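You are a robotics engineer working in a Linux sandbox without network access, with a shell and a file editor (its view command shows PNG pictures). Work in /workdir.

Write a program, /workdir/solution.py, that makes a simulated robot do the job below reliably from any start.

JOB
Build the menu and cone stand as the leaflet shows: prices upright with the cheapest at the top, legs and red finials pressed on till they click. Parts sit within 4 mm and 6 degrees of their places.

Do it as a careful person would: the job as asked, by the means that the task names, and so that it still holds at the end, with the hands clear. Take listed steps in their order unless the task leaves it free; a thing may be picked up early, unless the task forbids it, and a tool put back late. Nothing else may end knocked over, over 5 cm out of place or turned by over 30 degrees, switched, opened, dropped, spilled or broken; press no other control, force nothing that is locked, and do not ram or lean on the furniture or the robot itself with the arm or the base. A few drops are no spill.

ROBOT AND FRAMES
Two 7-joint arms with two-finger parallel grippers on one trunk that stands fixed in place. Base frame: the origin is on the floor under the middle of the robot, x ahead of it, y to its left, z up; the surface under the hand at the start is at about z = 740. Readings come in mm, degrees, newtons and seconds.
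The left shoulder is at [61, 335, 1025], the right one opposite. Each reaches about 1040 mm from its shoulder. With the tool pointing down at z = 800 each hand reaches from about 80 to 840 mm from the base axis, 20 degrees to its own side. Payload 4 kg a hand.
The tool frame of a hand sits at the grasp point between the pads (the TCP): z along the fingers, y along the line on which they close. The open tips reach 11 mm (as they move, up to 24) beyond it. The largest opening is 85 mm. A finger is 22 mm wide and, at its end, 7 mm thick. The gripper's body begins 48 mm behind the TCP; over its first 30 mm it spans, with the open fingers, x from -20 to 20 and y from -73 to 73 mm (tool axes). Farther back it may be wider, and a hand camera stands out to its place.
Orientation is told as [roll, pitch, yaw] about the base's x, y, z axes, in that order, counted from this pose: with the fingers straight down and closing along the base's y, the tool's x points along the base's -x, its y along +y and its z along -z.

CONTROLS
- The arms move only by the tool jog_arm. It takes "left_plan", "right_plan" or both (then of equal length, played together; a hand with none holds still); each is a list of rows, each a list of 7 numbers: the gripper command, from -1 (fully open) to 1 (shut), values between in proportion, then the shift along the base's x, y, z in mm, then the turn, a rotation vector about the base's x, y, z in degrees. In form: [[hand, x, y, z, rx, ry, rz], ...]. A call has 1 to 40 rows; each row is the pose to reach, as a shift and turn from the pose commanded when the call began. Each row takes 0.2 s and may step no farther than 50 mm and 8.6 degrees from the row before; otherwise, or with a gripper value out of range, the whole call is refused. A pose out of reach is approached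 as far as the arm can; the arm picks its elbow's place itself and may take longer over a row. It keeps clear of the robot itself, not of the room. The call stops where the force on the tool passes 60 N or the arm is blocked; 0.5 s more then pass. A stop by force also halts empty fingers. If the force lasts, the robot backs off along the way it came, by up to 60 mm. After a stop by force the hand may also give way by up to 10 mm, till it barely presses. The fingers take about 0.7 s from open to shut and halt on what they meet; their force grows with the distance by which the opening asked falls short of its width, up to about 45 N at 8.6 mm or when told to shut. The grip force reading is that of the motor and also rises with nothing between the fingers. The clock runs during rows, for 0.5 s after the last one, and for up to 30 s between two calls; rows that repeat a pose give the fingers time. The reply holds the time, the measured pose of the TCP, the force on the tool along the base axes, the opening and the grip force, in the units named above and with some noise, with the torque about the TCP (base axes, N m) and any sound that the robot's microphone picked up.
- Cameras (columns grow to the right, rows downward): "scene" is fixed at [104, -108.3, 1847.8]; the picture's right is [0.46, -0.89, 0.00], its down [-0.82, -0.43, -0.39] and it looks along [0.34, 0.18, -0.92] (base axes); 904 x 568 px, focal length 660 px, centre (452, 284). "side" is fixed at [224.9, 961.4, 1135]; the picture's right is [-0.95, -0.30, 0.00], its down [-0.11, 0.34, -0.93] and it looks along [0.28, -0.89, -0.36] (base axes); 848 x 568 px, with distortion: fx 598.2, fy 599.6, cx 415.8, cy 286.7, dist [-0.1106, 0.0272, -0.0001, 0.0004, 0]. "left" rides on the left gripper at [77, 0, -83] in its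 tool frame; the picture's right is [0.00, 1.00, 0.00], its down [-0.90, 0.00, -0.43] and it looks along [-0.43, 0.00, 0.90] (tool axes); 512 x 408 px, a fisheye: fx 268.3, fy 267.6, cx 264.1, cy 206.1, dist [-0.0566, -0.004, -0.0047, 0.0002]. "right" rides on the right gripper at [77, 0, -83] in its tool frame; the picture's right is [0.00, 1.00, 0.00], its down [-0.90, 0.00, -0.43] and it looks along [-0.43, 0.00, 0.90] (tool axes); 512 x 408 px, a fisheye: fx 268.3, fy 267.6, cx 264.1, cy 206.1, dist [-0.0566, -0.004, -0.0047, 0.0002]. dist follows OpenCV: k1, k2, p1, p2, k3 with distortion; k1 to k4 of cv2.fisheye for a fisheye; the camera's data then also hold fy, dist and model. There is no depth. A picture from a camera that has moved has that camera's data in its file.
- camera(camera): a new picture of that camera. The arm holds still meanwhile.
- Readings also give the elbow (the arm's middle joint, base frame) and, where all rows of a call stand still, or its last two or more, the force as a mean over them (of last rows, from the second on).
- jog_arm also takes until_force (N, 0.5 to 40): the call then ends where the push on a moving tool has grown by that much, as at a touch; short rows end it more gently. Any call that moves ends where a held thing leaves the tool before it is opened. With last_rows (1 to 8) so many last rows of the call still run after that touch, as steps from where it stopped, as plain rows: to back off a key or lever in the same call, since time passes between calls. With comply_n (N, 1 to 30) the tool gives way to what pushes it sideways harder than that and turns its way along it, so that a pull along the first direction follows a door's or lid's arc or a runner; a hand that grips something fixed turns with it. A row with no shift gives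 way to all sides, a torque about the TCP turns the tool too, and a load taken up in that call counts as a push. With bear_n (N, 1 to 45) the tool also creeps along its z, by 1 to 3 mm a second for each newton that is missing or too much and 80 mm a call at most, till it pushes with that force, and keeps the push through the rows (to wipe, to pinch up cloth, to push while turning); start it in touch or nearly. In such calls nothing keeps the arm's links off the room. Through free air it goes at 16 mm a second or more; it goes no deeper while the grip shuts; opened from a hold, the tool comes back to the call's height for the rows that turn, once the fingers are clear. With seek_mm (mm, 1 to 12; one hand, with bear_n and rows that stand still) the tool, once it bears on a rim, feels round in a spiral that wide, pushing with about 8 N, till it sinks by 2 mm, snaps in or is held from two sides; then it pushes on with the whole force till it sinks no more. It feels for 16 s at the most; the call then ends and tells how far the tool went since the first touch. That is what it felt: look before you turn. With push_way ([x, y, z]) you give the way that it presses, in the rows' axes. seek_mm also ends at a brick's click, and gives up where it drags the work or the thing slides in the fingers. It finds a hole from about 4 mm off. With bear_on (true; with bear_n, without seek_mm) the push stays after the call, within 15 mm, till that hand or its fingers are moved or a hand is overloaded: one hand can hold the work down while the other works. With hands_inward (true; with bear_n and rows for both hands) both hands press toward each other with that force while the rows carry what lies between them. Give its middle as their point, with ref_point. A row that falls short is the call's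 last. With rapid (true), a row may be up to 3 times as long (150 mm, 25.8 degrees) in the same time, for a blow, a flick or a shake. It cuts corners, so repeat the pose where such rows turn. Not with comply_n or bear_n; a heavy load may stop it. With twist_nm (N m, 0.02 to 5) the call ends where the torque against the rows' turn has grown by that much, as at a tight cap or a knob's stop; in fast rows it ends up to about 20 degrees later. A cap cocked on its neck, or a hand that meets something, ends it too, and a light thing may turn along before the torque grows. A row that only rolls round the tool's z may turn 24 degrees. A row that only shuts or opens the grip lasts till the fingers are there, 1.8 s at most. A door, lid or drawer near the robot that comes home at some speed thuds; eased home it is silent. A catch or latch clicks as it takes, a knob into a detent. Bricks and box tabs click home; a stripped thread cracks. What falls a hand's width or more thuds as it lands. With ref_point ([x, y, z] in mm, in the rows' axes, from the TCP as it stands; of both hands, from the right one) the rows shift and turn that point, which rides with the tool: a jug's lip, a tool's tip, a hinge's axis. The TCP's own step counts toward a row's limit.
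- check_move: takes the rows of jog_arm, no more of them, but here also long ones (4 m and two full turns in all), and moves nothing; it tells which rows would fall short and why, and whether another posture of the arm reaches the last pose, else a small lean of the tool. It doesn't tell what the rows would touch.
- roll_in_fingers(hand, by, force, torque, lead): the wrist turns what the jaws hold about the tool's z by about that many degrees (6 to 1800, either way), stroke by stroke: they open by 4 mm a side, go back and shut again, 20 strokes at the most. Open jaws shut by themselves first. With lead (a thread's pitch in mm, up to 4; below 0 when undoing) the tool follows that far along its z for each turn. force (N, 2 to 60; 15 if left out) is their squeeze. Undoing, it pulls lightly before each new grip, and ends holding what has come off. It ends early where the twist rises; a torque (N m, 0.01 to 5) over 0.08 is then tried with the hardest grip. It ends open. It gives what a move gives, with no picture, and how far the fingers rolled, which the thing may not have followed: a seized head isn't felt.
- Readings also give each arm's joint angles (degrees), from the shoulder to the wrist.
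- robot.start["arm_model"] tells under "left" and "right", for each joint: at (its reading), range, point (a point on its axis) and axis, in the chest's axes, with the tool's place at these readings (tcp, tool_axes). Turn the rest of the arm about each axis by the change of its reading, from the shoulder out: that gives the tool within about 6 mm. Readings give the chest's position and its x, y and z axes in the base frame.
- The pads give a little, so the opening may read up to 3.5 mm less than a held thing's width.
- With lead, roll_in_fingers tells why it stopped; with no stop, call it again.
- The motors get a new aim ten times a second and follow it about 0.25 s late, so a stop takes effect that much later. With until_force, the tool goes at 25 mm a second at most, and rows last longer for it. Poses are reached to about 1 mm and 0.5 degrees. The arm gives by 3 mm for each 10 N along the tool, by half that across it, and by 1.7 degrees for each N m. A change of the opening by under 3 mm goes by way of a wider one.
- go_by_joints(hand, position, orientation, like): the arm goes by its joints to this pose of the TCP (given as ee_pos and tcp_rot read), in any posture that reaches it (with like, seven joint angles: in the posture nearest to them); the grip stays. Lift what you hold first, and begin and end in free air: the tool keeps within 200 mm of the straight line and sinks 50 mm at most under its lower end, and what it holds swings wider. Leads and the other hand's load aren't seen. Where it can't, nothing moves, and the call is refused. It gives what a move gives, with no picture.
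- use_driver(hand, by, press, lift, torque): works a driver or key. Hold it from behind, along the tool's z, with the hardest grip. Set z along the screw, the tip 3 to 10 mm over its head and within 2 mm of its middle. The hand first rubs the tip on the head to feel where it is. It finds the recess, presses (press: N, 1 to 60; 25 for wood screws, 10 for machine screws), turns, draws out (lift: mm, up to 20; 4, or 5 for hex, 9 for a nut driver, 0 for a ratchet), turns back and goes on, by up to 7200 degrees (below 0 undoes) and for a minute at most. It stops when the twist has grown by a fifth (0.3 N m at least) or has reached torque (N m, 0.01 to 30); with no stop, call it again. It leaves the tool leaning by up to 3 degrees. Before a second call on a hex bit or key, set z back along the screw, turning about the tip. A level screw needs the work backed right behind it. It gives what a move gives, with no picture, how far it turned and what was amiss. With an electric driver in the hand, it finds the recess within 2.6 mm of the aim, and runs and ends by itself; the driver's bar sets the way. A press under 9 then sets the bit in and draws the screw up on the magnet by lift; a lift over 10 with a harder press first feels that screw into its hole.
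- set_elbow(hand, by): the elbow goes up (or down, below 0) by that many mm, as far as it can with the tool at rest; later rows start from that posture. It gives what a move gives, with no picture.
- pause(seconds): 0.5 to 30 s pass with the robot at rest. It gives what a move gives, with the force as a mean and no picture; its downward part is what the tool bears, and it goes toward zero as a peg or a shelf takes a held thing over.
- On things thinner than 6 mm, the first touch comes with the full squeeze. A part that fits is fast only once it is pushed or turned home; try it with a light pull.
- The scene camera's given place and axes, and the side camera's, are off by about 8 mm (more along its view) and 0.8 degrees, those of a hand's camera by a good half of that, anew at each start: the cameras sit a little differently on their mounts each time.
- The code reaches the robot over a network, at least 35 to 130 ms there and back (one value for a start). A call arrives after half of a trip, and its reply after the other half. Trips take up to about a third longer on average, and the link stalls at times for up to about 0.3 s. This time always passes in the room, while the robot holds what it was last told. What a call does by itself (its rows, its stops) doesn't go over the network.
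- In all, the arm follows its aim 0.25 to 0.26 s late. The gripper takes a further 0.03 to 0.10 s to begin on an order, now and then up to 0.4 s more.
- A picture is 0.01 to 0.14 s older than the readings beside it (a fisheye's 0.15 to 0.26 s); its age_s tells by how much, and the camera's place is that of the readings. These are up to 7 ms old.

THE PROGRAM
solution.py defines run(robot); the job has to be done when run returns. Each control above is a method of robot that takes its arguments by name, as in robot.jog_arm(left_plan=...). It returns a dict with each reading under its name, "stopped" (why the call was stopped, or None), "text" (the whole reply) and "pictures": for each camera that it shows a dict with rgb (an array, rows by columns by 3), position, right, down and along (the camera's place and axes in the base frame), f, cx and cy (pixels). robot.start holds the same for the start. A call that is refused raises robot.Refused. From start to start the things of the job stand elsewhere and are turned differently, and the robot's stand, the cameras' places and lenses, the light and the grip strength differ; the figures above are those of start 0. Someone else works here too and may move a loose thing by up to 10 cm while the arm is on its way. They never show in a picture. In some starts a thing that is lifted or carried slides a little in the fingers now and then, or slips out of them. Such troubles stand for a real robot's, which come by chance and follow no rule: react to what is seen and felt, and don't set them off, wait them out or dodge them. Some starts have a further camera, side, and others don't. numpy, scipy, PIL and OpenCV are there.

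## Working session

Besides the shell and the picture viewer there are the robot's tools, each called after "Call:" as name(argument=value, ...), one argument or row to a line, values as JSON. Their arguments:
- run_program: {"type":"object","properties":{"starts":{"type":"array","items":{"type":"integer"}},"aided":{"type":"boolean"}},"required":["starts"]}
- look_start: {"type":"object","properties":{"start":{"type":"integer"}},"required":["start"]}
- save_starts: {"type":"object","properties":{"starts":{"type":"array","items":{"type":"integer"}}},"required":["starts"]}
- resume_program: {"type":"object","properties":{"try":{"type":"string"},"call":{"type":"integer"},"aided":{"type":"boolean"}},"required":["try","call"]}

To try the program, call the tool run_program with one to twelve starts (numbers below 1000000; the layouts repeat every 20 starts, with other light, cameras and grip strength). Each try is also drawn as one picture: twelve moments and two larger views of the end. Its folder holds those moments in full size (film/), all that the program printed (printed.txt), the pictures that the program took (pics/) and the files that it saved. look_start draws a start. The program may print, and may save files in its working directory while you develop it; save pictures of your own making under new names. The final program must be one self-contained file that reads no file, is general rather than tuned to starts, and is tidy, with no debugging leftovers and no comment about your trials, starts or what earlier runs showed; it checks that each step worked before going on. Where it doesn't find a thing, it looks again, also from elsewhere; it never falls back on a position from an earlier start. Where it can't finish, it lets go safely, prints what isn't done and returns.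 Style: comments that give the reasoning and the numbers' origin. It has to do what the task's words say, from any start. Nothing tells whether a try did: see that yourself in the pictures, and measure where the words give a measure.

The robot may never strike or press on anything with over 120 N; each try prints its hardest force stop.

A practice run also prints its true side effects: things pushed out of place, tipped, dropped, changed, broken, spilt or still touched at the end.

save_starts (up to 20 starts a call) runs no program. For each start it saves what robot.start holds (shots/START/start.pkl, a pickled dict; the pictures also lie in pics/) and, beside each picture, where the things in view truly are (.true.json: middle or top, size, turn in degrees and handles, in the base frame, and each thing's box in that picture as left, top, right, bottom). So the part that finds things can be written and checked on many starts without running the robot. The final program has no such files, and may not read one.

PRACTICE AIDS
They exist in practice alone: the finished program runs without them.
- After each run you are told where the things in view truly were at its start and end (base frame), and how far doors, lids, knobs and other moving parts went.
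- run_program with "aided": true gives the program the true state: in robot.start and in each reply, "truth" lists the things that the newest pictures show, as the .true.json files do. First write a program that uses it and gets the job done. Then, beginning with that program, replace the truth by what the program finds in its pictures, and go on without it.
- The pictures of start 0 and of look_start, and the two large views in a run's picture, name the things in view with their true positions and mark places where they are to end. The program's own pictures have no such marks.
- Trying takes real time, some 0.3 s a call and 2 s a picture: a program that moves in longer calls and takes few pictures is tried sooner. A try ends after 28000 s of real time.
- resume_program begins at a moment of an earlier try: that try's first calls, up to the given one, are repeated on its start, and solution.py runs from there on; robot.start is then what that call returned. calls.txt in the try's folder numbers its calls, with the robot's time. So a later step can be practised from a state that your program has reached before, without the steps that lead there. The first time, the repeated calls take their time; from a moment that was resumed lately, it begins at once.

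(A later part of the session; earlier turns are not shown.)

```bash
cd /workdir; cat src/50_kinematics.py src/60_arm.py
```

```text
# ======================================================================
# The arms' kinematics, to choose grasps and ways that the joints allow
# ======================================================================

def spin_about(axis, degrees):
    """Rotation matrices about one axis, for an array of angles."""
    K = np.cross(np.eye(3), axis)
    t = np.radians(degrees)[..., None, None]
    return np.eye(3) + np.sin(t) * K + (1 - np.cos(t)) * (K @ K)


def zyz_angles(R, sign):
    """The angles of R = Rz(a) Ry(b) Rz(c), with b of that sign."""
    return np.degrees(np.stack([np.arctan2(sign * R[..., 1, 2], sign * R[..., 0, 2]),
                                sign * np.arccos(R[..., 2, 2].clip(-1, 1)),
                                np.arctan2(sign * R[..., 2, 1], -sign * R[..., 2, 0])], -1))


class Chain:
    """One arm. With all joints at zero it stands straight up, rolling and bending joints in turn."""

    SWIVELS = np.array([0, -15, 15, -30, 30, -45, 45, -60, 60, -80, 80.0])

    def __init__(self, model, chest):
        self.limits = np.array(model["range"], float)
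        self.points, self.axes = [], []
        undo = chest
        for angle, point, axis in zip(model["at"], model["point"], model["axis"]):
            self.points.append(carry(undo, point))
            self.axes.append(unit(undo[:3, :3] @ axis))
            undo = undo @ turned(np.eye(4), -angle * unit(axis), np.array(point))
        self.points, self.axes = np.array(self.points), np.array(self.axes)
        self.tool = undo @ pose(model["tcp"], np.array(model["tool_axes"]).T)
        self.signs = np.sign(self.axes.sum(1))
        self.shoulder = np.r_[self.points[0, :2], self.points[1, 2]]
        self.upper, self.fore, self.hand = np.diff([*self.points[1::2, 2], self.tool[2, 3]])

    def forward(self, q):
        """For joint angles (n, 7): the tool's poses, the joints' points and their axes."""
        R, t = np.tile(np.eye(3), (len(q), 1, 1)), np.zeros((len(q), 3))
        points, axes = [], []
        for j in range(7):
            points.append(R @ self.points[j] + t)
            axes.append(R @ self.axes[j])
            R = R @ spin_about(self.axes[j], q[:, j])
            t = points[-1] - R @ self.points[j]
        T = np.tile(np.eye(4), (len(q), 1, 1))
        T[:, :3, :3], T[:, :3, 3] = R @ self.tool[:3, :3], R @ self.tool[:3, 3] + t
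        return T, np.stack(points, 1), np.stack(axes, 1)

    def postures(self, T):
        """For tool poses (n, 4, 4): joint angles (n, m, 7) for m places of the elbow, and their strain.

        The arm is taken as a ball, a hinge and a ball, which is right to about 15 mm.
        """
        reach = T[:, :3, 3] - self.hand * T[:, :3, 2] - self.shoulder
        length = np.linalg.norm(reach, axis=1)[:, None, None]
        line = unit(reach)[:, None]
        aside = unit(np.cross(UP, line))
        swivel = np.radians(self.SWIVELS)[None, :, None]
        out = np.cos(swivel) * np.cross(line, aside) + np.sin(swivel) * aside
        lift = np.arccos(((self.upper ** 2 + length ** 2 - self.fore ** 2) / (2 * self.upper * length)).clip(-1, 1))
        bend = np.degrees(np.arccos(((length ** 2 - self.upper ** 2 - self.fore ** 2)
                                     / (2 * self.upper * self.fore)).clip(-1, 1)))
        upper = np.cos(lift) * line + np.sin(lift) * out
        hinge = np.cross(out, line)
        elbow = np.stack([np.cross(hinge, upper), hinge, upper], -1)
        bend = np.broadcast_to(bend, upper.shape[:2] + (1,))
        forearm = elbow @ spin_about(np.array([0, 1.0, 0]), bend[..., 0])
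        wrist = zyz_angles(forearm.swapaxes(-1, -2) @ (T[:, :3, :3] @ self.tool[:3, :3].T)[:, None], 1)
        q = np.concatenate([np.concatenate([zyz_angles(elbow, sign), bend, wrist], -1) for sign in (1, -1)], 1)
        q = q * self.signs
        return q, self.strain(q) + np.tile(self.SWIVELS / 70, 2) ** 2

    def easiest(self, T):
        """For tool poses (n, 4, 4): the posture of least strain, and that strain."""
        postures, strain = self.postures(T)
        return postures[np.arange(len(T)), strain.argmin(1)], strain.min(1)

    def strain(self, q):
        """How awkward postures are: 0 at ease, infinite at a joint's end or with a straight elbow or wrist."""
        room = np.minimum(q - self.limits[:, 0], self.limits[:, 1] - q)
        room[..., 3] = np.minimum(self.limits[3, 1] - q[..., 3] + 2, (q[..., 3] - 10) * 0.65)
        room[..., 5] = np.minimum(room[..., 5], q[..., 5] - 4)
        strain = (np.clip(1 - room / 22, 0, None) ** 2).sum(-1) * 4 + (q[..., 2] / 130) ** 4 + (q[..., 0] / 130) ** 4
        return np.where(room.min(-1) > 4, strain, np.inf)

    def polish(self, q, T):
        """The nearest joint angles that give the tool poses T exactly, and the error left in mm."""
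        for _ in range(5):
            now, points, axes = self.forward(q)
            # A degree of error is counted as 5 mm.
            error = np.c_[T[:, :3, 3] - now[:, :3, 3], 5 * turn_of(T[:, :3, :3] @ now[:, :3, :3].swapaxes(1, 2))]
            J = np.concatenate([np.radians(np.cross(axes, now[:, None, :3, 3] - points)), 5 * axes], 2)
            q = q + (J @ np.linalg.solve(J.swapaxes(1, 2) @ J + 0.05 * np.eye(6), error[..., None]))[..., 0]
        return q, np.linalg.norm(error, axis=1)


@functools.lru_cache(None)
def hand_balls(opening):
    """The hand as balls (x, y, z, radius) in the tool frame: fingers, body, camera and wrist."""
    fingers = finger_boxes(opening)
    fingers = Boxes(fingers.centres[:-1], fingers.axes[:-1], fingers.halves[:-1]).grown(-2).skin(13)
    return np.concatenate([
        np.c_[fingers, np.full(len(fingers), 2.0)],
        [(0, y, -68, 20) for y in (-15, 15)],
        [(0, 0, z, 41) for z in (-100, -125)],
        [(0, 0, z, 48) for z in range(-160, -320, -30)],
        [(84, 0, -96, 25), (55, 0, -120, 16)],
        [(-38, y, z, 16) for y in (-8, 8) for z in (-97, -113)],
        [(48, y, -168, 30) for y in (-28, 0, 28)]])


def link_balls(points):
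    """Balls along the forearm and the upper arm, for joint points (n, 7, 3)."""
    share = np.linspace(0, 1, 8)[None, :, None]
    wrist, elbow, shoulder = points[:, None, 5], points[:, None, 3], points[:, None, 1]
    centres = np.concatenate([wrist + share * (elbow - wrist), elbow + share[:, 1:5] * (shoulder - elbow)], 1)
    return np.concatenate([centres, np.full(centres.shape[:2] + (1,), 58.0)], 2)


def link_boxes(joints):
    """Boxes around the upper arm and the forearm, for joint points (7, 3)."""
    links = []
    for a, b in ((joints[1], joints[3]), (joints[3], joints[5])):
        along = unit(b - a)
        across = unit(np.cross(along, joints[5] - joints[1]))
        links.append(Boxes([(a + b) / 2], [np.c_[along, across, np.cross(along, across)]],
                           [np.linalg.norm(b - a) / 2 + 50, 60, 50]))
    return Boxes.union(links)


def balls_at(T, balls):
    """The balls as carried by each of the poses T: (n, balls, 4)."""
    centres = balls[:, :3] @ T[:, :3, :3].swapaxes(1, 2) + T[:, None, :3, 3]
    return np.concatenate([centres, np.broadcast_to(balls[:, 3:], centres.shape[:2] + (1,))], 2)


# ======================================================================
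# Moving an arm
# ======================================================================

class Setback(Exception):
    """Something did not work as planned; the caller looks again and tries anew."""

    weight = 1


class Missing(Setback):
    """A search of the whole table found nothing, which another one will hardly change."""

    weight = 3


CAMERA = pose((77, 0, -82.5), turn([0, -25.5, 0]))    # on the tool, with z along its view


def paced(way, step_mm, step_deg, ease=0.4):
    """Poses along a way's straight pieces, at most a step apart, gathering and losing speed by `ease` a row."""
    ends = np.cumsum([0] + [max(d / step_mm, a / step_deg, 1e-6) for d, a in map(gap, way, way[1:])])
    speeds = np.zeros(0)
    while speeds.sum() < ends[-1]:
        rising = np.arange(1, len(speeds) + 2)
        speeds = np.minimum(1, ease * np.minimum(rising, rising[::-1]))
    marks = np.interp(np.cumsum(speeds) / speeds.sum() * ends[-1], ends, np.arange(len(way)))
    pieces = np.minimum(marks.astype(int), len(way) - 2)
    return [between(way[i], way[i + 1], mark - i) for i, mark in zip(pieces, marks)]


class Arm:
    def __init__(self, robot, side):
        start = robot.start
        self.robot, self.side = robot, side
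        self.chain = Chain(start["arm_model"][side], pose(start["chest position"], np.array(start["chest axes"]).T))
        self.mount = Mount(6, 0.6)
        self.asked = 85.0       # the opening last asked for
        self.load = None        # the part in the fingers
        self.gripped = None     # the opening at which they hold it
        self.hold = None        # its pose in the tool frame
        self.taken = None       # the same as it was grasped, which single pictures cannot better much
        self.slid = False       # whether it has slid since, which leaves its height in doubt
        self.sounds = collections.Counter()     # how often its microphone has heard each
        self.read(start)

    def read(self, reply):
        side = self.side
        self.T = pose(reply[f"{side}_ee_pos"],
                      Rotation.from_euler("xyz", reply[f"{side}_tcp_rot"], degrees=True).as_matrix() @ TOOL_DOWN)
        self.q = np.array(reply[f"{side}_joint angles"], float)
        self.opening = float(reply[f"{side}_opening"])
        self.force = np.array(reply.get(f"{side}_mean force", reply[f"{side}_contact_force"]), float)
        self.torque = np.array(reply[f"{side}_torque"], float)
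        self.sounds.update(str(reply.get("heard", "")).split(", "))
        if self.load and ("left the tool" in str(reply["stopped"])
                          or self.opening < max(self.gripped - 8, self.asked) + 1):
            part, self.load = self.load, None
            part.lose()
            raise Setback(f"the {part.name} has slipped out of the fingers")
        if self.load:
            self.load.T = self.T @ self.hold
        return reply

    @property
    def boxes(self):
        """The arm and its hand, as something the other arm has to keep clear of."""
        return Boxes.union([hand_boxes(self.opening).at(self.T), link_boxes(self.chain.forward(self.q[None])[1][0])])

    # -- single calls ---------------------------------------------------

    def plan(self, poses):
        """Rows are counted from the measured pose, so the arm's small errors never add up."""
        grip = float(np.clip(1 - self.asked / 42.5, -1, 1))
        rows, spin = [], np.zeros(3)
        for T in poses:
            short = turn_of(T[:3, :3] @ self.T[:3, :3].T)
            # Past half a turn the rotation vector has to go on growing, not flip over.
            spin = min((short, short - 360 * unit(short)), key=lambda v: np.linalg.norm(v - spin))
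            rows.append([grip, *(T[:3, 3] - self.T[:3, 3]).tolist(), *spin.tolist()])
        return {f"{self.side}_plan": rows}

    def jog(self, poses, **options):
        return self.read(self.robot.jog_arm(**self.plan(poses), **options))

    def reaches(self, way):
        """Whether the arm's own controller can follow this way from here."""
        try:
            reply = self.robot.check_move(**self.plan(paced([self.T, *way], 110, 22, ease=1)))
        except self.robot.Refused:      # too long to be checked in one go
            return True
        return f"{self.side} hand would fall short" not in reply

    def set_fingers(self, opening):
        self.asked = opening
        self.jog([self.T] * 3)

    def picture(self):
        """The pause outlasts the picture's age, so that it belongs to the pose that is read."""
        self.read(self.robot.pause(seconds=0.5))
        picture = self.robot.camera(camera=self.side)["pictures"][self.side]
        # The camera is placed by the tool's reading, which the moves go by as well.
        picture = {**picture, "position": (self.T @ CAMERA)[:3, 3]}
        return View(picture, self.mount, finger_boxes(self.opening).grown(1).at(self.T))

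    # -- moves ----------------------------------------------------------

    def follow(self, rows):
        while rows:
            chunk, rows = rows[:40], rows[40:]
            reply = self.jog(chunk)
            if not reply["stopped"] and 6 < gap(self.T, chunk[-1])[0] < 20:
                # After a push the robot may still have counted from a pose that it never reached.
                reply = self.jog(paced([self.T, chunk[-1]], 20, 4))
            distance, angle = gap(self.T, chunk[-1])
            if reply["stopped"] or distance > 10 or angle > 5:
                raise Setback(f"the {self.side} arm was held up: {reply['stopped']}")
            if rows:        # the arm is never quite where the last call aimed
                rows[:1] = paced([self.T, rows[0]], 45, 8, ease=1)

    def glide(self, T, step_mm=30):
        """Straight to T through free air."""
        self.follow(paced([self.T, T], step_mm, 6))

    def rise(self, by, step_mm=30):
        self.glide(shifted(self.T, by * UP), step_mm)

    def hover(self, T, by, room):
        """The pose that far above T; at the edge of the reach it leans toward the shoulder."""
        T = shifted(T, by * UP)
        axis = unit(np.cross(UP, self.chain.shoulder - T[:3, 3]))
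        leans = np.array([0, 6, 12, 18, 24])
        tools = np.array([turned(T, lean * axis, T[:3, 3] + 25 * T[:3, 2]) for lean in leans])
        q, strain = self.chain.easiest(tools)
        left = self.clearance(q, room, 12)
        return tools[np.argmin(np.minimum(strain, 20) + leans / 10 + 30 * (left < left[0] - 1))]

    def withdraw(self, straight, by, room):
        """Straight up, and then on to hover."""
        up = shifted(self.T, straight * UP)
        self.follow(paced([self.T, up, self.hover(up, by, room)], 20, 6))

    def get_clear(self, room):
        """Straight up, as far as it takes to have room to travel."""
        rises = np.arange(0, 301, 20)
        q, errors = self.chain.polish(np.tile(self.q, (len(rises), 1)),
                                      np.array([shifted(self.T, by * UP) for by in rises]))
        by = rises[np.where(errors < 2, self.clearance(q, room, 12), -np.inf).argmax()]
        if by:
            self.rise(by, 20)

    def align(self, T, points, tolerance):
        """Bring the tool to T so that these points of its frame err by little, seen from above.

        The joints stick, so a small move comes out up to 1 mm wrong; repeating it adds up the aim.
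        """
        for _ in range(6):
            self.jog(paced([self.T, T], 20, 4) + [T])
            error = np.linalg.norm((carry(self.T, points) - carry(T, points))[:, :2], axis=1).max()
            if error < tolerance:
                break
            tolerance *= 1.15
        return error

    def feel(self, shift, force):
        """Slowly by that shift until the push grows by that force; returns whether it did."""
        rows = paced([self.T, shifted(self.T, shift)], 5 if np.linalg.norm(shift) > 40 else 2.5, 4)
        return bool(self.jog(rows[:40], until_force=force)["stopped"])

    def lower(self, by, force):
        return self.feel(-by * UP, force)

    def clearance(self, q, room, within):
        """For postures (n, 7): the least room left by the arm, the hand and what it holds."""
        T, joints, _ = self.chain.forward(q)
        balls = hand_balls(round(max(self.opening, self.asked)))
        if self.load:
            skin = carry(self.hold, self.load.shape.skin)
            balls = np.r_[balls, np.c_[skin, np.zeros(len(skin))]]
        balls = np.concatenate([balls_at(T, balls), link_balls(joints)], 1)
        return room.clearance(balls.reshape(-1, 4), within).reshape(len(q), -1).min(1)

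    def stopovers(self, q, tool):
        """Postures above that one, straight up and drawn in toward the shoulder, where the reach is better."""
        inward = unit((self.chain.shoulder - tool[:3, 3]) * [1, 1, 0])
        tools = np.array([shifted(tool, by * (UP + lean * inward)) for by in (70, 160, 280) for lean in (0, 0.7)])
        postures, errors = self.chain.polish(np.tile(q, (len(tools), 1)), tools)
        low, high = self.chain.limits.T
        return postures[(errors < 2) & (postures > low + 3).all(1) & (postures < high - 3).all(1) & (postures[:, 3] > 15)]

    def ways(self, T, room, margin):
        """Ways to T, shortest first, as lists of legs. They keep `margin` from the room, except over their ends.

        Turning the joints evenly never passes a joint's end, so it picks the right way
        round for the wrist. Where that is blocked, the way leads over raised postures.
        """
        postures, strain = (a[0] for a in self.chain.postures(T[None]))
        order = np.argsort(strain + abs(postures - self.q).sum(1) / 400)[:2]
        order = order[np.isfinite(strain[order])]
        if not len(order):
            return
        goals, errors = self.chain.polish(postures[order], np.tile(T, (len(order), 1, 1)))
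        goals = goals[errors < 2]
        if not len(goals):
            return
        halfway = (self.q + goals[0]) / 2
        nodes = np.concatenate([[self.q], goals, self.stopovers(self.q, self.T), self.stopovers(goals[0], T),
                                self.stopovers(halfway, self.chain.forward(halfway[None])[0][0])])
        places = self.chain.forward(nodes)[0][:, :3, 3]
        # A leg's length is counted in rows: 44 mm or 7 degrees each, and 3 more to start and stop.
        lengths = 3 + np.maximum(np.linalg.norm(places[:, None] - places, axis=2) / 44,
                                 np.linalg.norm(nodes[:, None] - nodes, axis=2) / 7)
        at_ends = self.clearance(nodes[:2], room, margin)

        @functools.lru_cache(None)
        def leg(i, j):
            q = np.linspace(nodes[i], nodes[j], int(abs(nodes[j] - nodes[i]).max() / 3) + 5)
            tools = self.chain.forward(q)[0]
            aside = np.linalg.norm(tools[:, None, :2, 3] - places[:2, :2], axis=2)
            needed = np.minimum((at_ends + 0.1 * aside).min(1), margin) - 2
            return list(tools) if (self.clearance(q, room, margin) > needed).all() else None

        while True:
            far, before = dijkstra(lengths, indices=0, return_predecessors=True)
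            stops = [1 + int(far[1:1 + len(goals)].argmin())]
            if np.isinf(far[stops[0]]):
                return
            while stops[0]:
                stops.insert(0, int(before[stops[0]]))
            pairs = list(zip(stops, stops[1:]))
            blocked = next((pair for pair in pairs if leg(*pair) is None), None)
            if blocked is None:
                legs = [list(leg(*pair)) for pair in pairs]
                legs[0][0], legs[-1][-1] = self.T, T
                yield legs
                blocked = max(pairs, key=lengths.__getitem__)
            lengths[blocked] = np.inf

    def travel(self, T, room, then=()):
        """To T by a free way, if from there the arm can also reach the poses of `then`."""
        if self.load is None and self.opening > self.asked + 5:     # narrower fingers pass more easily
            self.set_fingers(self.asked)
        for margin in (32, 14):
            for legs in itertools.islice(self.ways(T, room, margin), 3):
                if self.reaches([tool for leg in legs for tool in leg] + list(then)):
                    self.follow([row for leg in legs for row in paced(leg, 44, 7.6)])
                    return self.mind_elbow()
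        raise Setback(f"the {self.side} arm finds no way")

    def mind_elbow(self):
        """Long turns of the wrist swing the elbow out, and left there it winds the shoulder up."""
        elbows = self.chain.forward(np.r_[[self.q], self.chain.easiest(self.T[None])[0]])[1][:, 3]
        if np.linalg.norm(elbows[1] - elbows[0]) > 90 and elbows[1, 2] > elbows[0, 2] + 5:
            try:
                self.read(self.robot.set_elbow(hand=self.side, by=float(elbows[1, 2] - elbows[0, 2])))
            except self.robot.Refused:
                pass

    def vantages(self, place, distance, room, yaws, slants, offset=0):
        """Tool poses from which the camera looks at a place, and what each costs to take up.

        The place shows `offset` degrees from the picture's middle, away from the fingers.
        """
        looks = np.array([turn([0, 0, yaw]) @ turn([0, slant, 0]) @ TOOL_DOWN for yaw in yaws for slant in slants])
        tools = np.array([pose(place - distance * R[:, 2], R @ turn(-offset * Y)) @ inverse(CAMERA) for R in looks])
        q, strain = self.chain.easiest(tools)
        cost = strain + abs(q - self.q).max(1) / 150
        cost[self.clearance(q, room, 32) < 25] = np.inf
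        return tools, cost
```

```bash
cd /workdir; cat src/70_grasps.py
```

```text
# ======================================================================
# Choosing an arm and a grasp
# ======================================================================

Grasp = collections.namedtuple("Grasp", "tool width cost")      # tool: its pose in the part's frame
Stance = collections.namedtuple("Stance", "T tilt cost")        # the hand treats a part at T as if at T @ tilt
Move = collections.namedtuple("Move", "cost arm grasp start end")
Meeting = collections.namedtuple("Meeting", "cost move taker grasp T")      # T: the part's pose as it changes hands

CLOSE = 35.0        # height over a grasp from which the hand comes straight down
HOVER = 55.0        # height over that, or over a rim to be entered, from which the camera looks first

# A long part can only be taken from straight across, which limits the reach. But it may be rolled
# a little: by the pads as they shut on it, and in its seat by the play there. Each degree
# brings the wrist 5.5 mm nearer.
TAKING_TILTS = {"slat": (5, 10), "post": (5, 10), "top rail": (6,), "cone rail": (5,), "trough": (4,)}
SETTING_TILTS = {"slat": (2, 3.5), "top rail": (3,), "cone rail": (2,)}


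def straddle(contact, face, closing, width, depth, lean, cost=0.0):
    """The pads on `contact`, come in over `face`, their lowest corner `depth` beyond the contact.

    The hand leans about the closing line; a positive lean brings its camera over the fingers.
    """
    along = -turn(lean * closing) @ face
    axes = np.c_[np.cross(closing, along), closing, along]
    cos, sin = math.cos(math.radians(lean)), abs(math.sin(math.radians(lean)))
    # A leaning pad (22 mm wide) takes the part nearer to its lower side.
    aside = 4 * min(1, abs(lean) / 45)
    from_tip = min(18, (depth - (11 - aside) * sin) / cos)
    on_pad = np.array([-aside * np.sign(lean), 0, tip_reach(width) - from_tip])
    return Grasp(pose(np.array(contact, float) - axes @ on_pad, axes), width, cost)


@functools.lru_cache(None)
def grasps_of(kind):
    """Grasps up to the part's symmetry. Fingertips stay 2.5 mm or more above what the part stands on."""
    leans = range(-40, 56, 8)

    def long_part(height, width, depth, places, end, faces=(Z,), leans=leans):
        # With these closing lines the camera is on the part's -x side. From about 12 degrees
        # of lean it sees the end there, if that is no more than 85 mm from the pads.
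        return [straddle((x, 0, height), face, np.cross(face, X), width, depth, lean,
                         (x / 60) ** 2 + ((lean - 20) / 45) ** 2 + max(0, end + x - 80 - lean) / 12)
                for face in faces for x in places for lean in leans]

    # The grasps over other faces than the top are for parts that have fallen.
    slight = (-16, 0, 16)
    if kind == "slat":
        found = long_part(13, 12, 10, range(-54, 37, 9), 96)
        found += long_part(11, SLAT_HEIGHT, 3.5, (-70, -50, -30), 96, (Y, -Y), slight)
        found += long_part(9, 12, 10, (-70, -50, -30), 96, (-Z,), slight)
    elif kind == "top rail":
        found = long_part(44, 10.4, 16, range(-50, 21, 10), 112)
        found += long_part(28, 56, 12, (-60, -45, -30), 112, (Y, -Y), slight)
    elif kind == "cone rail":
        found = long_part(9, 56, 6.5, (-45, -34, -23, 0), 120)
        # With a finger in each of two holes the hand can lean across the rail, and so reach farther.
        found += [straddle((x, 0, 9), Z, X, 40, 6.5, lean, 2 + (lean / 24) ** 2)
                  for x in (-CONE_HOLE_X / 2, CONE_HOLE_X / 2) for lean in (8, 16, 24)]
    elif kind == "trough":
        found = long_part(13, 48, 6, (-30, -15, 0), 90)
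    elif kind == "post":
        found = []
        for face in (X, Y, -X, -Y):
            closing = np.cross(face, Z)
            found += [straddle((0, 0, z), face, closing, 30, 12.5, lean, ((lean - 45) / 25) ** 2 + (z - 135) / 40)
                      for z in (135, 150, 163) for lean in range(25, 71, 5)]
            found += [straddle((0, 0, 162), Z, closing, 30, 10, lean, 0.3 + ((lean - 20) / 30) ** 2)
                      for lean in (-20, -10, 0, 10, 20)]
            found += [straddle((0, 0, 75), face, closing, 30, 12.5, lean, 2) for lean in slight]
    elif kind == "leg":
        found = [straddle((0, 0, 36), Z, Y, 24, 12, lean, ((lean - 5) / 30) ** 2) for lean in leans]
        found += [straddle((0, 0, 30), -X, Y, 24, 9.5, lean, 1.5) for lean in range(-16, 65, 16)]
    elif kind == "finial":
        found = [straddle((0, 0, 12.5), Z, Y, 25.6, 10, lean, ((lean - 5) / 30) ** 2) for lean in leans]
        found += [straddle((0, 0, 12.5), turn(-lean * Y) @ Z, Y, 25.6, 4, 0, 1.5) for lean in range(40, 330, 14)]
    else:
        found = [straddle((0, 0, 96), -X, Y, 54, 10, lean, ((lean - 50) / 30) ** 2) for lean in range(-21, 76, 6)]
        # Where cones have rolled together, there is still room beside their narrow halves.
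        found += [straddle((0, 0, 62), -X, Y, 39, 8, lean, 4) for lean in (-11, 5, 20)]
    body = hand_balls(85)
    body = body[body[:, 3] > 10]
    return [g for g in found if SHAPES[kind].solid.clearance(balls_at(g.tool[None], body)[0], 9).min() > 4]


def likenesses(kind, T):
    """The poses that cannot be told from T."""
    count = {"post": 1, "leg": 24, "finial": 24, "cone": 24}.get(kind, 2)
    return np.array([T @ yawed((0, 0, 0), yaw) for yaw in np.arange(count) * 360 / count])


def spread_for(width, spare=7.0):
    """The opening for coming down over a part, with that much to spare a side."""
    return round(min(85, width + 2 * spare))


def opening_for(tool, width, room):
    """The opening that shares a narrow gap evenly between the part and what stands beside it."""
    def margin(spare):
        hand = balls_at(shifted(tool, 8 * UP)[None], hand_balls(spread_for(width, spare)))[0]
        return min(spare, room.clearance(hand, 8).min())
    return spread_for(width, max((7, 6, 5, 4, 3), key=margin))


def stances(kind, T, taking=False, setting=False):
    found = []
    for like in likenesses(kind, T):
        found.append(Stance(like, np.eye(4), 0.0))
        long_axis = Z if kind == "post" else X
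        if abs(like[2, :3] @ long_axis) > 0.3:
            continue
        for angle in (TAKING_TILTS if taking else SETTING_TILTS if setting else {}).get(kind, ()):
            # When taking, the lower finger still has to clear the table.
            lift = taking * (spread_for(grasps_of(kind)[0].width) / 2 + 7.5) * math.sin(math.radians(angle))
            about = taking * middle_of(SHAPES[kind], np.eye(4))
            found += [Stance(like, shifted(turned(np.eye(4), s * angle * long_axis, about), lift * like[2, :3]),
                             0.4 + angle / 8) for s in (-1, 1)]
    return found


def descents(chain, tools, hand, rise, room):
    """What it costs to come straight down to each tool pose: the joints' strain, and the want of room."""
    low, low_strain = chain.postures(tools)
    high, high_strain = chain.postures(tools + pose(rise * UP) - np.eye(4))
    strain = np.where(abs(high - low)[..., 4:].max(2) < 70, (low_strain + high_strain) / 2, np.inf)
    cost = strain.min(1)
    easy = np.isfinite(cost)
    if easy.any():
        q = low[np.arange(len(low)), strain.argmin(1)][easy]
        balls = np.concatenate([balls_at(tools[easy], hand), link_balls(chain.forward(q)[1])], 1)
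        # The fingertips are meant to come close to what lies below, so the room at the sides
        # is judged a little higher up.
        below, beside = (room.clearance((balls + [0, 0, up, 0]).reshape(-1, 4), 10).reshape(len(q), -1).min(1)
                         for up in (0, 8))
        cost[easy] += np.where((below > 0.8) & (beside > 3), ((10 - beside) / 3.5) ** 2, np.inf)
    return cost


def efforts(arm, places, grasps, rise, room):
    """What it costs that arm to come straight down, from `rise` above, to each grasp of each stance.

    Returns an array (stances, grasps); infinite where the joints or the room forbid it.
    """
    cost = np.full(len(places) * len(grasps), np.inf)
    if len(cost):
        poses = np.array([place.T @ place.tilt for place in places])
        tools = (poses[:, None] @ np.array([g.tool for g in grasps])[None]).reshape(-1, 4, 4)
        widths = np.tile([g.width for g in grasps], len(places))
        for width in set(widths):
            hand = hand_balls(spread_for(width, 4) if width else 0).copy()
            hand[hand[:, 3] > 10, 3] += 3       # the body's shape is less well known than the fingers'
            lowest = (tools[:, 2, :3] @ hand[:, :3].T - hand[:, 3]).min(1) + tools[:, 2, 3]
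            tried = np.flatnonzero((widths == width) & (tools[:, 2, 2] < -0.17) & (lowest > TABLE_Z))
            for first in range(0, len(tried), 500):
                some = tried[first:first + 500]
                cost[some] = descents(arm.chain, tools[some], hand, rise, room)
    return cost.reshape(len(places), len(grasps)) + np.array([place.cost for place in places])[:, None]


def moves_between(arms, kind, starts, ends, rise, room):
    """The ways to carry a part from one of these stances to one of those in a single grasp."""
    moves = []
    for arm in arms:
        taking = efforts(arm, starts, grasps_of(kind), CLOSE, room)
        usable = np.flatnonzero(np.isfinite(taking.min(0)))
        grasps, taking = [grasps_of(kind)[i] for i in usable], taking[:, usable]
        setting = efforts(arm, ends, grasps, rise, room)
        moves += [Move(taking[:, i].min() + setting[:, i].min() + grasp.cost, arm, grasp,
                       starts[taking[:, i].argmin()], ends[setting[:, i].argmin()]) for i, grasp in enumerate(grasps)]
    return [move for move in moves if np.isfinite(move.cost)]


def link_costs(arms, kind, places, rise, spots, room):
    """For each of many spots, about what the easiest move between it and one of those stances costs."""
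    grasps = grasps_of(kind)
    on_spots = [stance for spot in spots for stance in stances(kind, spot)]
    best = np.full(len(spots), np.inf)
    for arm in arms:
        there = efforts(arm, places, grasps, rise, room).min(0) + [g.cost for g in grasps]
        order = [i for i in np.argsort(there) if np.isfinite(there[i])]
        order = order[:3] + order[3::len(order) // 8 + 1]       # the best grasps, and a spread of the rest
        if order:
            here = efforts(arm, on_spots, [grasps[i] for i in order], CLOSE, room) + there[order]
            best = np.minimum(best, here.reshape(len(spots), -1).min(1))
    return best


def backed(tool, by):
    """The tool drawn back along its own length."""
    return tool @ pose(-by * Z)


def meetings(giver, taker, kind, starts, room, dice):
    """Ways to take a fallen part with one hand and pass it to the other, which gets it by its top.

    No single grasp can right a long part that has rolled over: one finger would end up under it.
    """
    grasps = grasps_of(kind)
    taking = efforts(giver, starts, grasps, CLOSE, room)
    firsts = [Move(taking[:, i].min() + grasps[i].cost, giver, grasps[i], starts[taking[:, i].argmin()], None)
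              for i in np.flatnonzero(np.isfinite(taking.min(0)))]
    seconds = [grasp._replace(tool=like @ grasp.tool) for like in likenesses(kind, np.eye(4))
               for grasp in grasps if grasp.tool[2, 2] < -0.85]
    spread = spread_for(seconds[0].width)
    coming = balls_at(np.array([backed(grasp.tool, by) for grasp in seconds for by in (0, 25, 50)]), hand_balls(spread))
    # Somewhere before the chest, above the stand, and turned any way.
    airs = np.array(list(map(pose, dice.uniform((380, -200, 1020), (620, 200, 1200), (600, 3)),
                             Rotation.from_quat(dice.normal(size=(600, 4))).as_matrix())))

    def reaching(arm, tool):
        """For each pose in the air: the strain of coming up to the part, and the joints' points there."""
        q, strain = arm.chain.easiest(airs @ tool)
        strain = strain + arm.chain.easiest(airs @ backed(tool, CLOSE + HOVER))[1] + 1 + (airs @ tool)[:, 2, 2]
        joints = arm.chain.forward(q)[1]
        balls = np.concatenate([balls_at(airs @ backed(tool, 30), hand_balls(85)[::3]), link_balls(joints)], 1)
        free = room.clearance(balls.reshape(-1, 4), 60).reshape(len(airs), -1).min(1) > 55
        return np.where(free, strain, np.inf), joints

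    found = []
    for first in sorted(firsts, key=lambda move: move.cost)[:6]:
        hand = hand_boxes(spread_for(first.grasp.width)).at(first.grasp.tool)
        apart = hand.clearance(coming.reshape(-1, 4), 30).reshape(len(seconds), -1).min(1)
        costs = np.where(apart > 15, [grasp.cost for grasp in seconds] + (30 - apart) / 10, np.inf)
        giving, giver_joints = reaching(giver, first.grasp.tool)
        for i in np.argsort(costs)[:2]:
            getting, taker_joints = reaching(taker, seconds[i].tool)
            total = first.cost + costs[i] + giving + getting
            for j in np.argsort(total)[:5]:
                other = Boxes.union([link_boxes(giver_joints[j]), hand.at(airs[j])])
                if np.isfinite(total[j]) and other.clearance(link_balls(taker_joints[j][None])[0], 50).min() > 40:
                    found.append(Meeting(total[j], first, taker, seconds[i], airs[j]))
    return found


def touches(boxes, place, cost=0.0):
    """Poses of the shut hand, as grasps in the base frame, with its lowest edge 3 mm over the boxes' top at a place."""
    above = place + 300 * UP
    depth = boxes.depths(above, -UP[None])[0]
    found = []
    for yaw, lean in itertools.product(range(0, 360, 30), (-40, -25, -12, 0, 12, 25, 40) if depth < 600 else ()):
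        axes = turn(yaw * UP) @ turn(lean * Y) @ TOOL_DOWN
        edge = np.array([-10 * np.sign(lean), 0, tip_reach(0)])
        found.append(Grasp(pose(above - (depth - 3) * UP - axes @ edge, axes), 0, cost + abs(lean) / 25))
    return found


def drags(arms, part, others, table):
    """Ways to drag a part by its top toward more room and easier reach; its stances are shifts of the base frame."""
    skin = carry(part.T, part.shape.skin) + 4 * UP
    solid = Boxes.union([TRUNK, others])

    def room_at(shift):
        return solid.clearance(np.c_[skin + shift, np.zeros(len(skin))], 60)

    def worth(shift):
        place = part.middle + shift
        return room_at(shift).mean() - 0.2 * math.hypot(place[0] - 480, max(abs(place[1]) - 300, 0))

    shifts = [shift for shift in (45 * level(azimuth) for azimuth in range(0, 360, 30))
              if min(room_at(share * shift).min() for share in (0.15, 0.4, 0.7, 1)) > min(room_at(0).min(), 2) - 1
              and on_cloth(table, skin + shift, 0).mean() >= on_cloth(table, skin, 0).mean()]
    length = np.ptp(part.shape.skin, axis=0).max() * part.T[:3, :3] @ long_axis(part.kind)
    # A touch 3.5 mm toward the open side leaves the fingers room beside a wall.
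    tips = [tip for along in (0, -0.2, 0.2) for tip in touches(
        part.boxes, part.middle + along * length + 3.5 * unit(sum(shifts, 0 * UP)), 8 * abs(along))]
    places = [Stance(pose(shift), np.eye(4), 0.0) for shift in [0 * UP] + shifts]
    gains = [(worth(shift) - worth(0)) / 3 for shift in shifts]
    moves = []
    for arm in arms:
        cost = efforts(arm, places, tips, CLOSE, Boxes.union([FIXTURES, others]))
        moves += [Move(cost[0, j] + cost[i + 1, j] + tip.cost - gain, arm, tip, places[0], places[i + 1])
                  for i, gain in enumerate(gains) for j, tip in enumerate(tips)]
    return [move for move in moves if np.isfinite(move.cost)]
```

```bash
cd /workdir; cat src/80_bench.py
```

```text
# ======================================================================
# Keeping track of what lies where
# ======================================================================

SLAT_SHADES = ("pink", "brown", "purple", "orange", "yellow", "white")     # dearest first

# Travelling hands stay above the tallest loose part (56 mm), wherever it may have been moved.
BLANKET = Boxes.spanning((150, 1500, -1500, 1500, 700, TABLE_Z + 56))


class Bench:
    def __init__(self, robot):
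        self.robot = robot
        self.arms = [Arm(robot, side) for side in ("left", "right")]
        # Big and telling things come first, as what is found is ruled out for the rest.
        self.parts = [Part(kind) for kind in ("foot", "leaflet", "top rail", "cone rail", "post", "post", "trough",
                                              "cone", "cone", "cone")]
        self.parts += [Part("slat", shade) for shade in SLAT_SHADES]
        self.parts += [Part(kind) for kind in ("leg", "leg", "finial", "finial")]
        self.foot, self.leaflet = self.parts[:2]
        self.table = None       # the cloth's outline
        self.dice = np.random.default_rng(0)

    def things(self, *without):
        return Boxes.union(part.boxes for part in self.parts if part not in without)

    @property
    def stand(self):
        return Boxes.union(part.boxes for part in self.parts if part.seat is not None)

    def room(self, arm):
        """All that the arm and its load have to keep clear of on their ways."""
        # While the leaflet or the stand has yet to be found, it could be anywhere, up to 270 mm tall.
        lost = self.leaflet.T is None or self.foot.T is None
        unknown = [Boxes.spanning((250, 1300, -900, 900, 700, 1010))] if lost else []
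        return Boxes.union([FIXTURES, BLANKET, self.things(arm.load), *unknown]
                           + [other.boxes for other in self.arms if other is not arm])

    def park(self, arm):
        """High up and out to its own side, where the other arm never needs to go."""
        outward = 1 if arm.side == "left" else -1
        T = pose((330, 520 * outward, 1080), turn([0, 0, 180 + 35 * outward]) @ TOOL_DOWN)
        if gap(arm.T, T)[0] > 20:
            arm.mind_elbow()
            arm.travel(T, self.room(arm))

    def clear_for(self, arm):
        for other in self.arms:
            if other is not arm:
                self.park(other)

    # -- looking over the table -------------------------------------------

    def survey(self):
        """Six pictures a hand from 440 mm, at wrist turns far enough apart to calibrate its camera."""
        views = []
        for arm, outward in zip(self.arms[::-1], (-1, 1)):
            self.clear_for(arm)
            arm.mind_elbow()
            arm.asked = 85
            for x, y, yaw, slant in ((500, 330, -70, -10), (380, 330, -110, 0), (660, 380, 180, 0),
                                     (680, 100, 180, 10), (380, 80, 120, 0), (560, 40, 80, -10)):
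                tools, _ = arm.vantages(np.array([x, y * outward, TABLE_Z]), 440, self.room(arm),
                                        [yaw * outward], [slant])
                try:
                    arm.travel(tools[0], self.room(arm))
                except Setback:
                    continue
                views.append(arm.picture())
        return views

    def take_stock(self, views):
        top = TopView(views)
        mounts = [arm.mount for arm in self.arms]
        for part in self.parts:
            T, mark = search(part, top, self.things(part), RESTS[part.kind][:1])
            part.T = T if mark > 0.1 else None
            if part is self.foot and part.T is not None:    # a first calibration helps with the rest
                self.refit([part], views, 5, mounts)
        self.refit([part for part in self.parts if part.T is not None and part is not self.leaflet], views, 2.5, mounts)
        cloth = cv2.morphologyEx(np.uint8(top.plane(0)[0][..., 0] > 128), cv2.MORPH_OPEN, np.ones((5, 5), np.uint8))
        self.table = cv2.convexHull(np.float32(top.grid[cloth > 0]))[:, 0]

    def refit(self, parts, views, blur, mounts=()):
        guesses = [on_table(part, part.T, self.things(part)) for part in parts]
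        fit(guesses, views, blur, mounts)
        for part, guess in zip(parts, guesses):
            part.T = guess.T

    def look_around(self, place, distance, radius, slants):
        """Four pictures by the nearer hand that show, from several sides, what lies within that radius of a place."""
        arm = self.arms[int(place[1] < 0)]
        self.clear_for(arm)
        arm.asked = 85
        tools, cost = arm.vantages(place, distance, self.room(arm), range(0, 360, 30), slants, 14)
        cost += self.dice.random(len(cost))
        eyes = (tools @ CAMERA)[:, :3, 3]
        around = place + np.array([share * radius * level(yaw) + height * UP for share in (0.3, 0.65, 1)
                                   for yaw in range(0, 360, 30) for height in (8, 45)])
        things = self.things()
        seen = np.array([~Boxes.union([things, finger_boxes(85).at(tool)]).hide(around, eye)
                         for tool, eye in zip(tools, eyes)])
        wanted, views = np.ones(len(around)), []
        for _ in range(8):
            i = (cost - 12 * (seen @ wanted) / wanted.sum()).argmin()
            if len(views) == 4 or np.isinf(cost[i]):
                break
            cost += 3 * np.exp(-(np.linalg.norm(eyes - eyes[i], axis=1) / (0.45 * distance)) ** 2)
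            cost[i] = np.inf
            try:
                arm.travel(tools[i], self.room(arm))
            except Setback:
                continue
            views.append(arm.picture())
            wanted[seen[i]] *= 0.6
        return views

    def traces(self, part, views):
        return Traces(part, views, [other for other in self.parts if other is not part and other.T is not None], self.table)

    def review(self, place, views):
        """Find anew the loose parts around a place, as a falling one may have knocked them aside."""
        disturbed = {}
        for part in self.parts[2:]:
            if part.T is not None and part.seat is None and part.boxes.clearance(np.r_[place, 0][None], 200)[0] < 150:
                near = nearest_views(views, part.middle, 2)
                guess = on_table(part, part.T, self.things(part))
                fit([guess], near, 3)
                if is_shown(part, guess, near):
                    part.T = guess.T
                elif guess.count > 30:
                    disturbed[part] = part.T
                    part.lose()
        for part, before in disturbed.items():
            traces = self.traces(part, views)
            rough = traces.best(part.missed, 110, self.dice)
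            part.T = None if rough is None else settle(part, rough, traces, self.things(part), ())
            note("disturbed", part.name, middle_of(part.shape, before), None if part.T is None else part.middle)  # dev
            # It keeps its mark for a closer look when its turn comes; till then it has to be kept clear of.
            part.T = before if part.T is None else part.T

    def look_for(self, part, seats=()):
        """Around where the part went missing, else over the whole table; then from close by, for how it lies."""
        missed = part.missed if part.T is None else part.middle
        part.T = part.missed = None
        views, visited = [], []
        searches = [] if missed is None else [(missed, 260)]
        for centre, radius in searches + [(np.r_[self.table.mean(0), TABLE_Z], 750)]:
            views += self.look_around(centre, 370, 180, (-30, -15, 0, 15, 30)) if centre is missed else self.survey()
            # A brown slat against the brown foot leaves no trace, but its lettering can be read.
            for seat in seats if part.kind == "slat" else ():
                if legibility(part, seat, views, self.things(part)).max() > 0.25:
                    part.T = seat
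                    return self.find_top(part, views)
            for _ in range(2):
                rough = self.traces(part, views).best(centre, radius, self.dice)
                if rough is None or any(math.dist(middle_of(part.shape, rough), place) < 40 for place in visited):
                    break
                place = middle_of(part.shape, rough)
                visited.append(place)
                views += self.look_around(place, 240, np.ptp(part.shape.skin, axis=0).max() / 2, (-42, -28, 0, 28, 42))
                self.review(place, views)
                traces = self.traces(part, views)
                rough = traces.best(place, 120, self.dice)
                part.T = None if rough is None else settle(part, rough, traces, self.things(part), seats)
                note("look for", part.name, radius, place, None if part.T is None else (part.middle, part.T[2, :3]))  # dev
                if part.T is not None:
                    return self.find_top(part, nearest_views(views, part.middle, 6))
        part.missed = visited[0] if visited else missed
        raise Missing(f"the {part.name} is nowhere to be seen")

    def find_top(self, part, views):
        """Edges don't tell which way up a slat or a finial is; the lettering and the hole do."""
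        middle = part.middle
        if part.kind == "slat":
            upright, flipped = legibility(part, part.T, views, self.things(part))
            note("text", round(upright, 2), round(flipped, 2))  # dev
            # A standing slat is most likely still upright, so it takes a clear reading to say otherwise.
            if (upright - flipped) * np.sign(part.T[2, 2] + 0.5) < -0.1 * abs(part.T[2, 2]):
                part.T = turned(part.T, 180 * part.T[:3, 1], middle)
        if part.kind == "finial":
            hole = hole_direction(middle, views, self.things(part))
            tilt = angle_between(hole, -UP)
            note("hole", round(tilt), round(heading(hole)))  # dev
            # Tilted by less than 30 degrees it would have dropped back onto its ring.
            T = pose(axes=turn(heading(-hole) * UP) @ turn(tilt * (tilt > 30) * Y))
            part.T = shifted(T, middle - middle_of(part.shape, T))

    def look_for_foot(self):
        """It has been moved with all that stands on it, though hardly turned right round."""
        before = self.foot.T
        self.foot.lose()
        self.place_stand()
        try:
            self.look_for(self.foot)
        finally:
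            if self.foot.T is None:
                self.foot.T = before
            elif before is not None and self.foot.T[:3, 0] @ before[:3, 0] < 0:
                self.foot.T = self.foot.T @ yawed((0, 0, 0), 180)
            self.place_stand()

    def place_stand(self):
        for part in self.parts:
            if part.seat is not None:
                part.T = None if self.foot.T is None else self.foot.T @ part.seat

    def confirm(self, part, view):
        """Fit a loose part to a close picture; if that doesn't show it there, it has been moved."""
        for blur in (3, 8):
            guess = on_table(part, part.T, self.things(part))
            fit([guess], [view], blur)
            if is_shown(part, guess, [view]):
                part.T = guess.T
                return
        note("unsure", guess.change, guess.firmness, guess.support)  # dev
        part.lose()
        raise Setback(f"the {part.name} is not where it was")

    # -- close measuring --------------------------------------------------

    def measure_hold(self, arm, view, pushed=False):
        """Flat pads centre and square a part; along them it can slide, and it can swing about them.

        One picture tells a part's distance only to about 10 mm. So the part is taken to be
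        where it was grasped unless the picture rules that out and shows it well elsewhere:
        lower down, or after a push also higher up.
        """
        part = arm.load
        pads = arm.T @ pose((0, 0, tip_reach(arm.opening) - 8))
        before = arm.T @ arm.taken
        guess = Guess(part.shape, before, pads, [0.7, 0.6, 0.4, 0.3, 0.5, 0.4])
        fit([guess], [view], 3)
        if guess.firmness < 0.36:
            note("hold unsure", round(guess.firmness, 2), round(guess.support, 2))  # dev
            bar = max(0.38, 2.2 * guess.firmness * guess.support)
            down = -arm.T[2, :3] * [1, 0, 1]
            for drop, swing in itertools.product((3, 8, 13, -4, -10) if pushed else (3, 8, 13), (-8, 0, 8)):
                other = Guess(part.shape, pads @ pose(drop * down, turn(swing * Y)) @ inverse(pads) @ before,
                              pads, [2.5, 0.6, 2.5, 0.3, 3, 0.4])
                fit([other], [view], 5)
                sunk = (middle_of(part.shape, other.T) - middle_of(part.shape, before)) @ arm.T[:3, 2]
                if other.firmness * other.support > bar and (pushed or sunk > 2):
                    guess, bar = other, other.firmness * other.support
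                    arm.taken, arm.slid = inverse(arm.T) @ guess.T, True
            note("slid", inverse(pads) @ guess.T @ inverse(before) @ pads[:, 3], round(gap(guess.T, before)[1]), round(guess.firmness, 2), round(guess.support, 2))  # dev
        arm.hold = inverse(arm.T) @ guess.T
        part.T = guess.T
        view.hand = Boxes.union([view.hand, part.boxes.grown(0.5)])

    def measure_stand(self, arm, views, parts):
        """Find the foot anew, and on it these parts, which have a little play in their seats."""
        foot = on_table(self.foot, self.foot.T, self.things(self.foot, arm.load), 1.5, 0.5)
        fit([foot], views, 3)
        if foot.count > 40 and foot.firmness < 0.2 and foot.support < 0.33:
            self.foot.missed = self.foot.T[:3, 3]
            raise Setback("the foot is not where it was")
        self.foot.T = foot.T
        self.place_stand()
        guesses = [Guess(part.shape, part.T, part.T, [0.7, 0.7, 0.4, 0.4, 0.4, 1.5], self.things(part, arm.load))
                   for part in parts]
        if guesses:
            fit(guesses, views, 3)
        for part, guess in zip(parts, guesses):
            part.T = guess.T
        return [foot] + guesses  # dev

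    def check_seated(self, part, view):
        """Seen from above in its seat, a part may show its edges well or its shades, but seldom both."""
        guess = Guess(part.shape, part.T, part.T, [1.5, 1.5, 1.5, 1, 1, 1], self.things(part))
        fit([guess], [view], 4)
        alike = likeness(part, guess.T, [view], guess.others)
        note("check", guess.change, round(guess.firmness, 2), round(guess.support, 2), round(alike, 2))  # dev
        if alike < (0.12 if guess.sure else 0.5):
            part.lose()
            raise Setback(f"the {part.name} is not seen in its seat")
```

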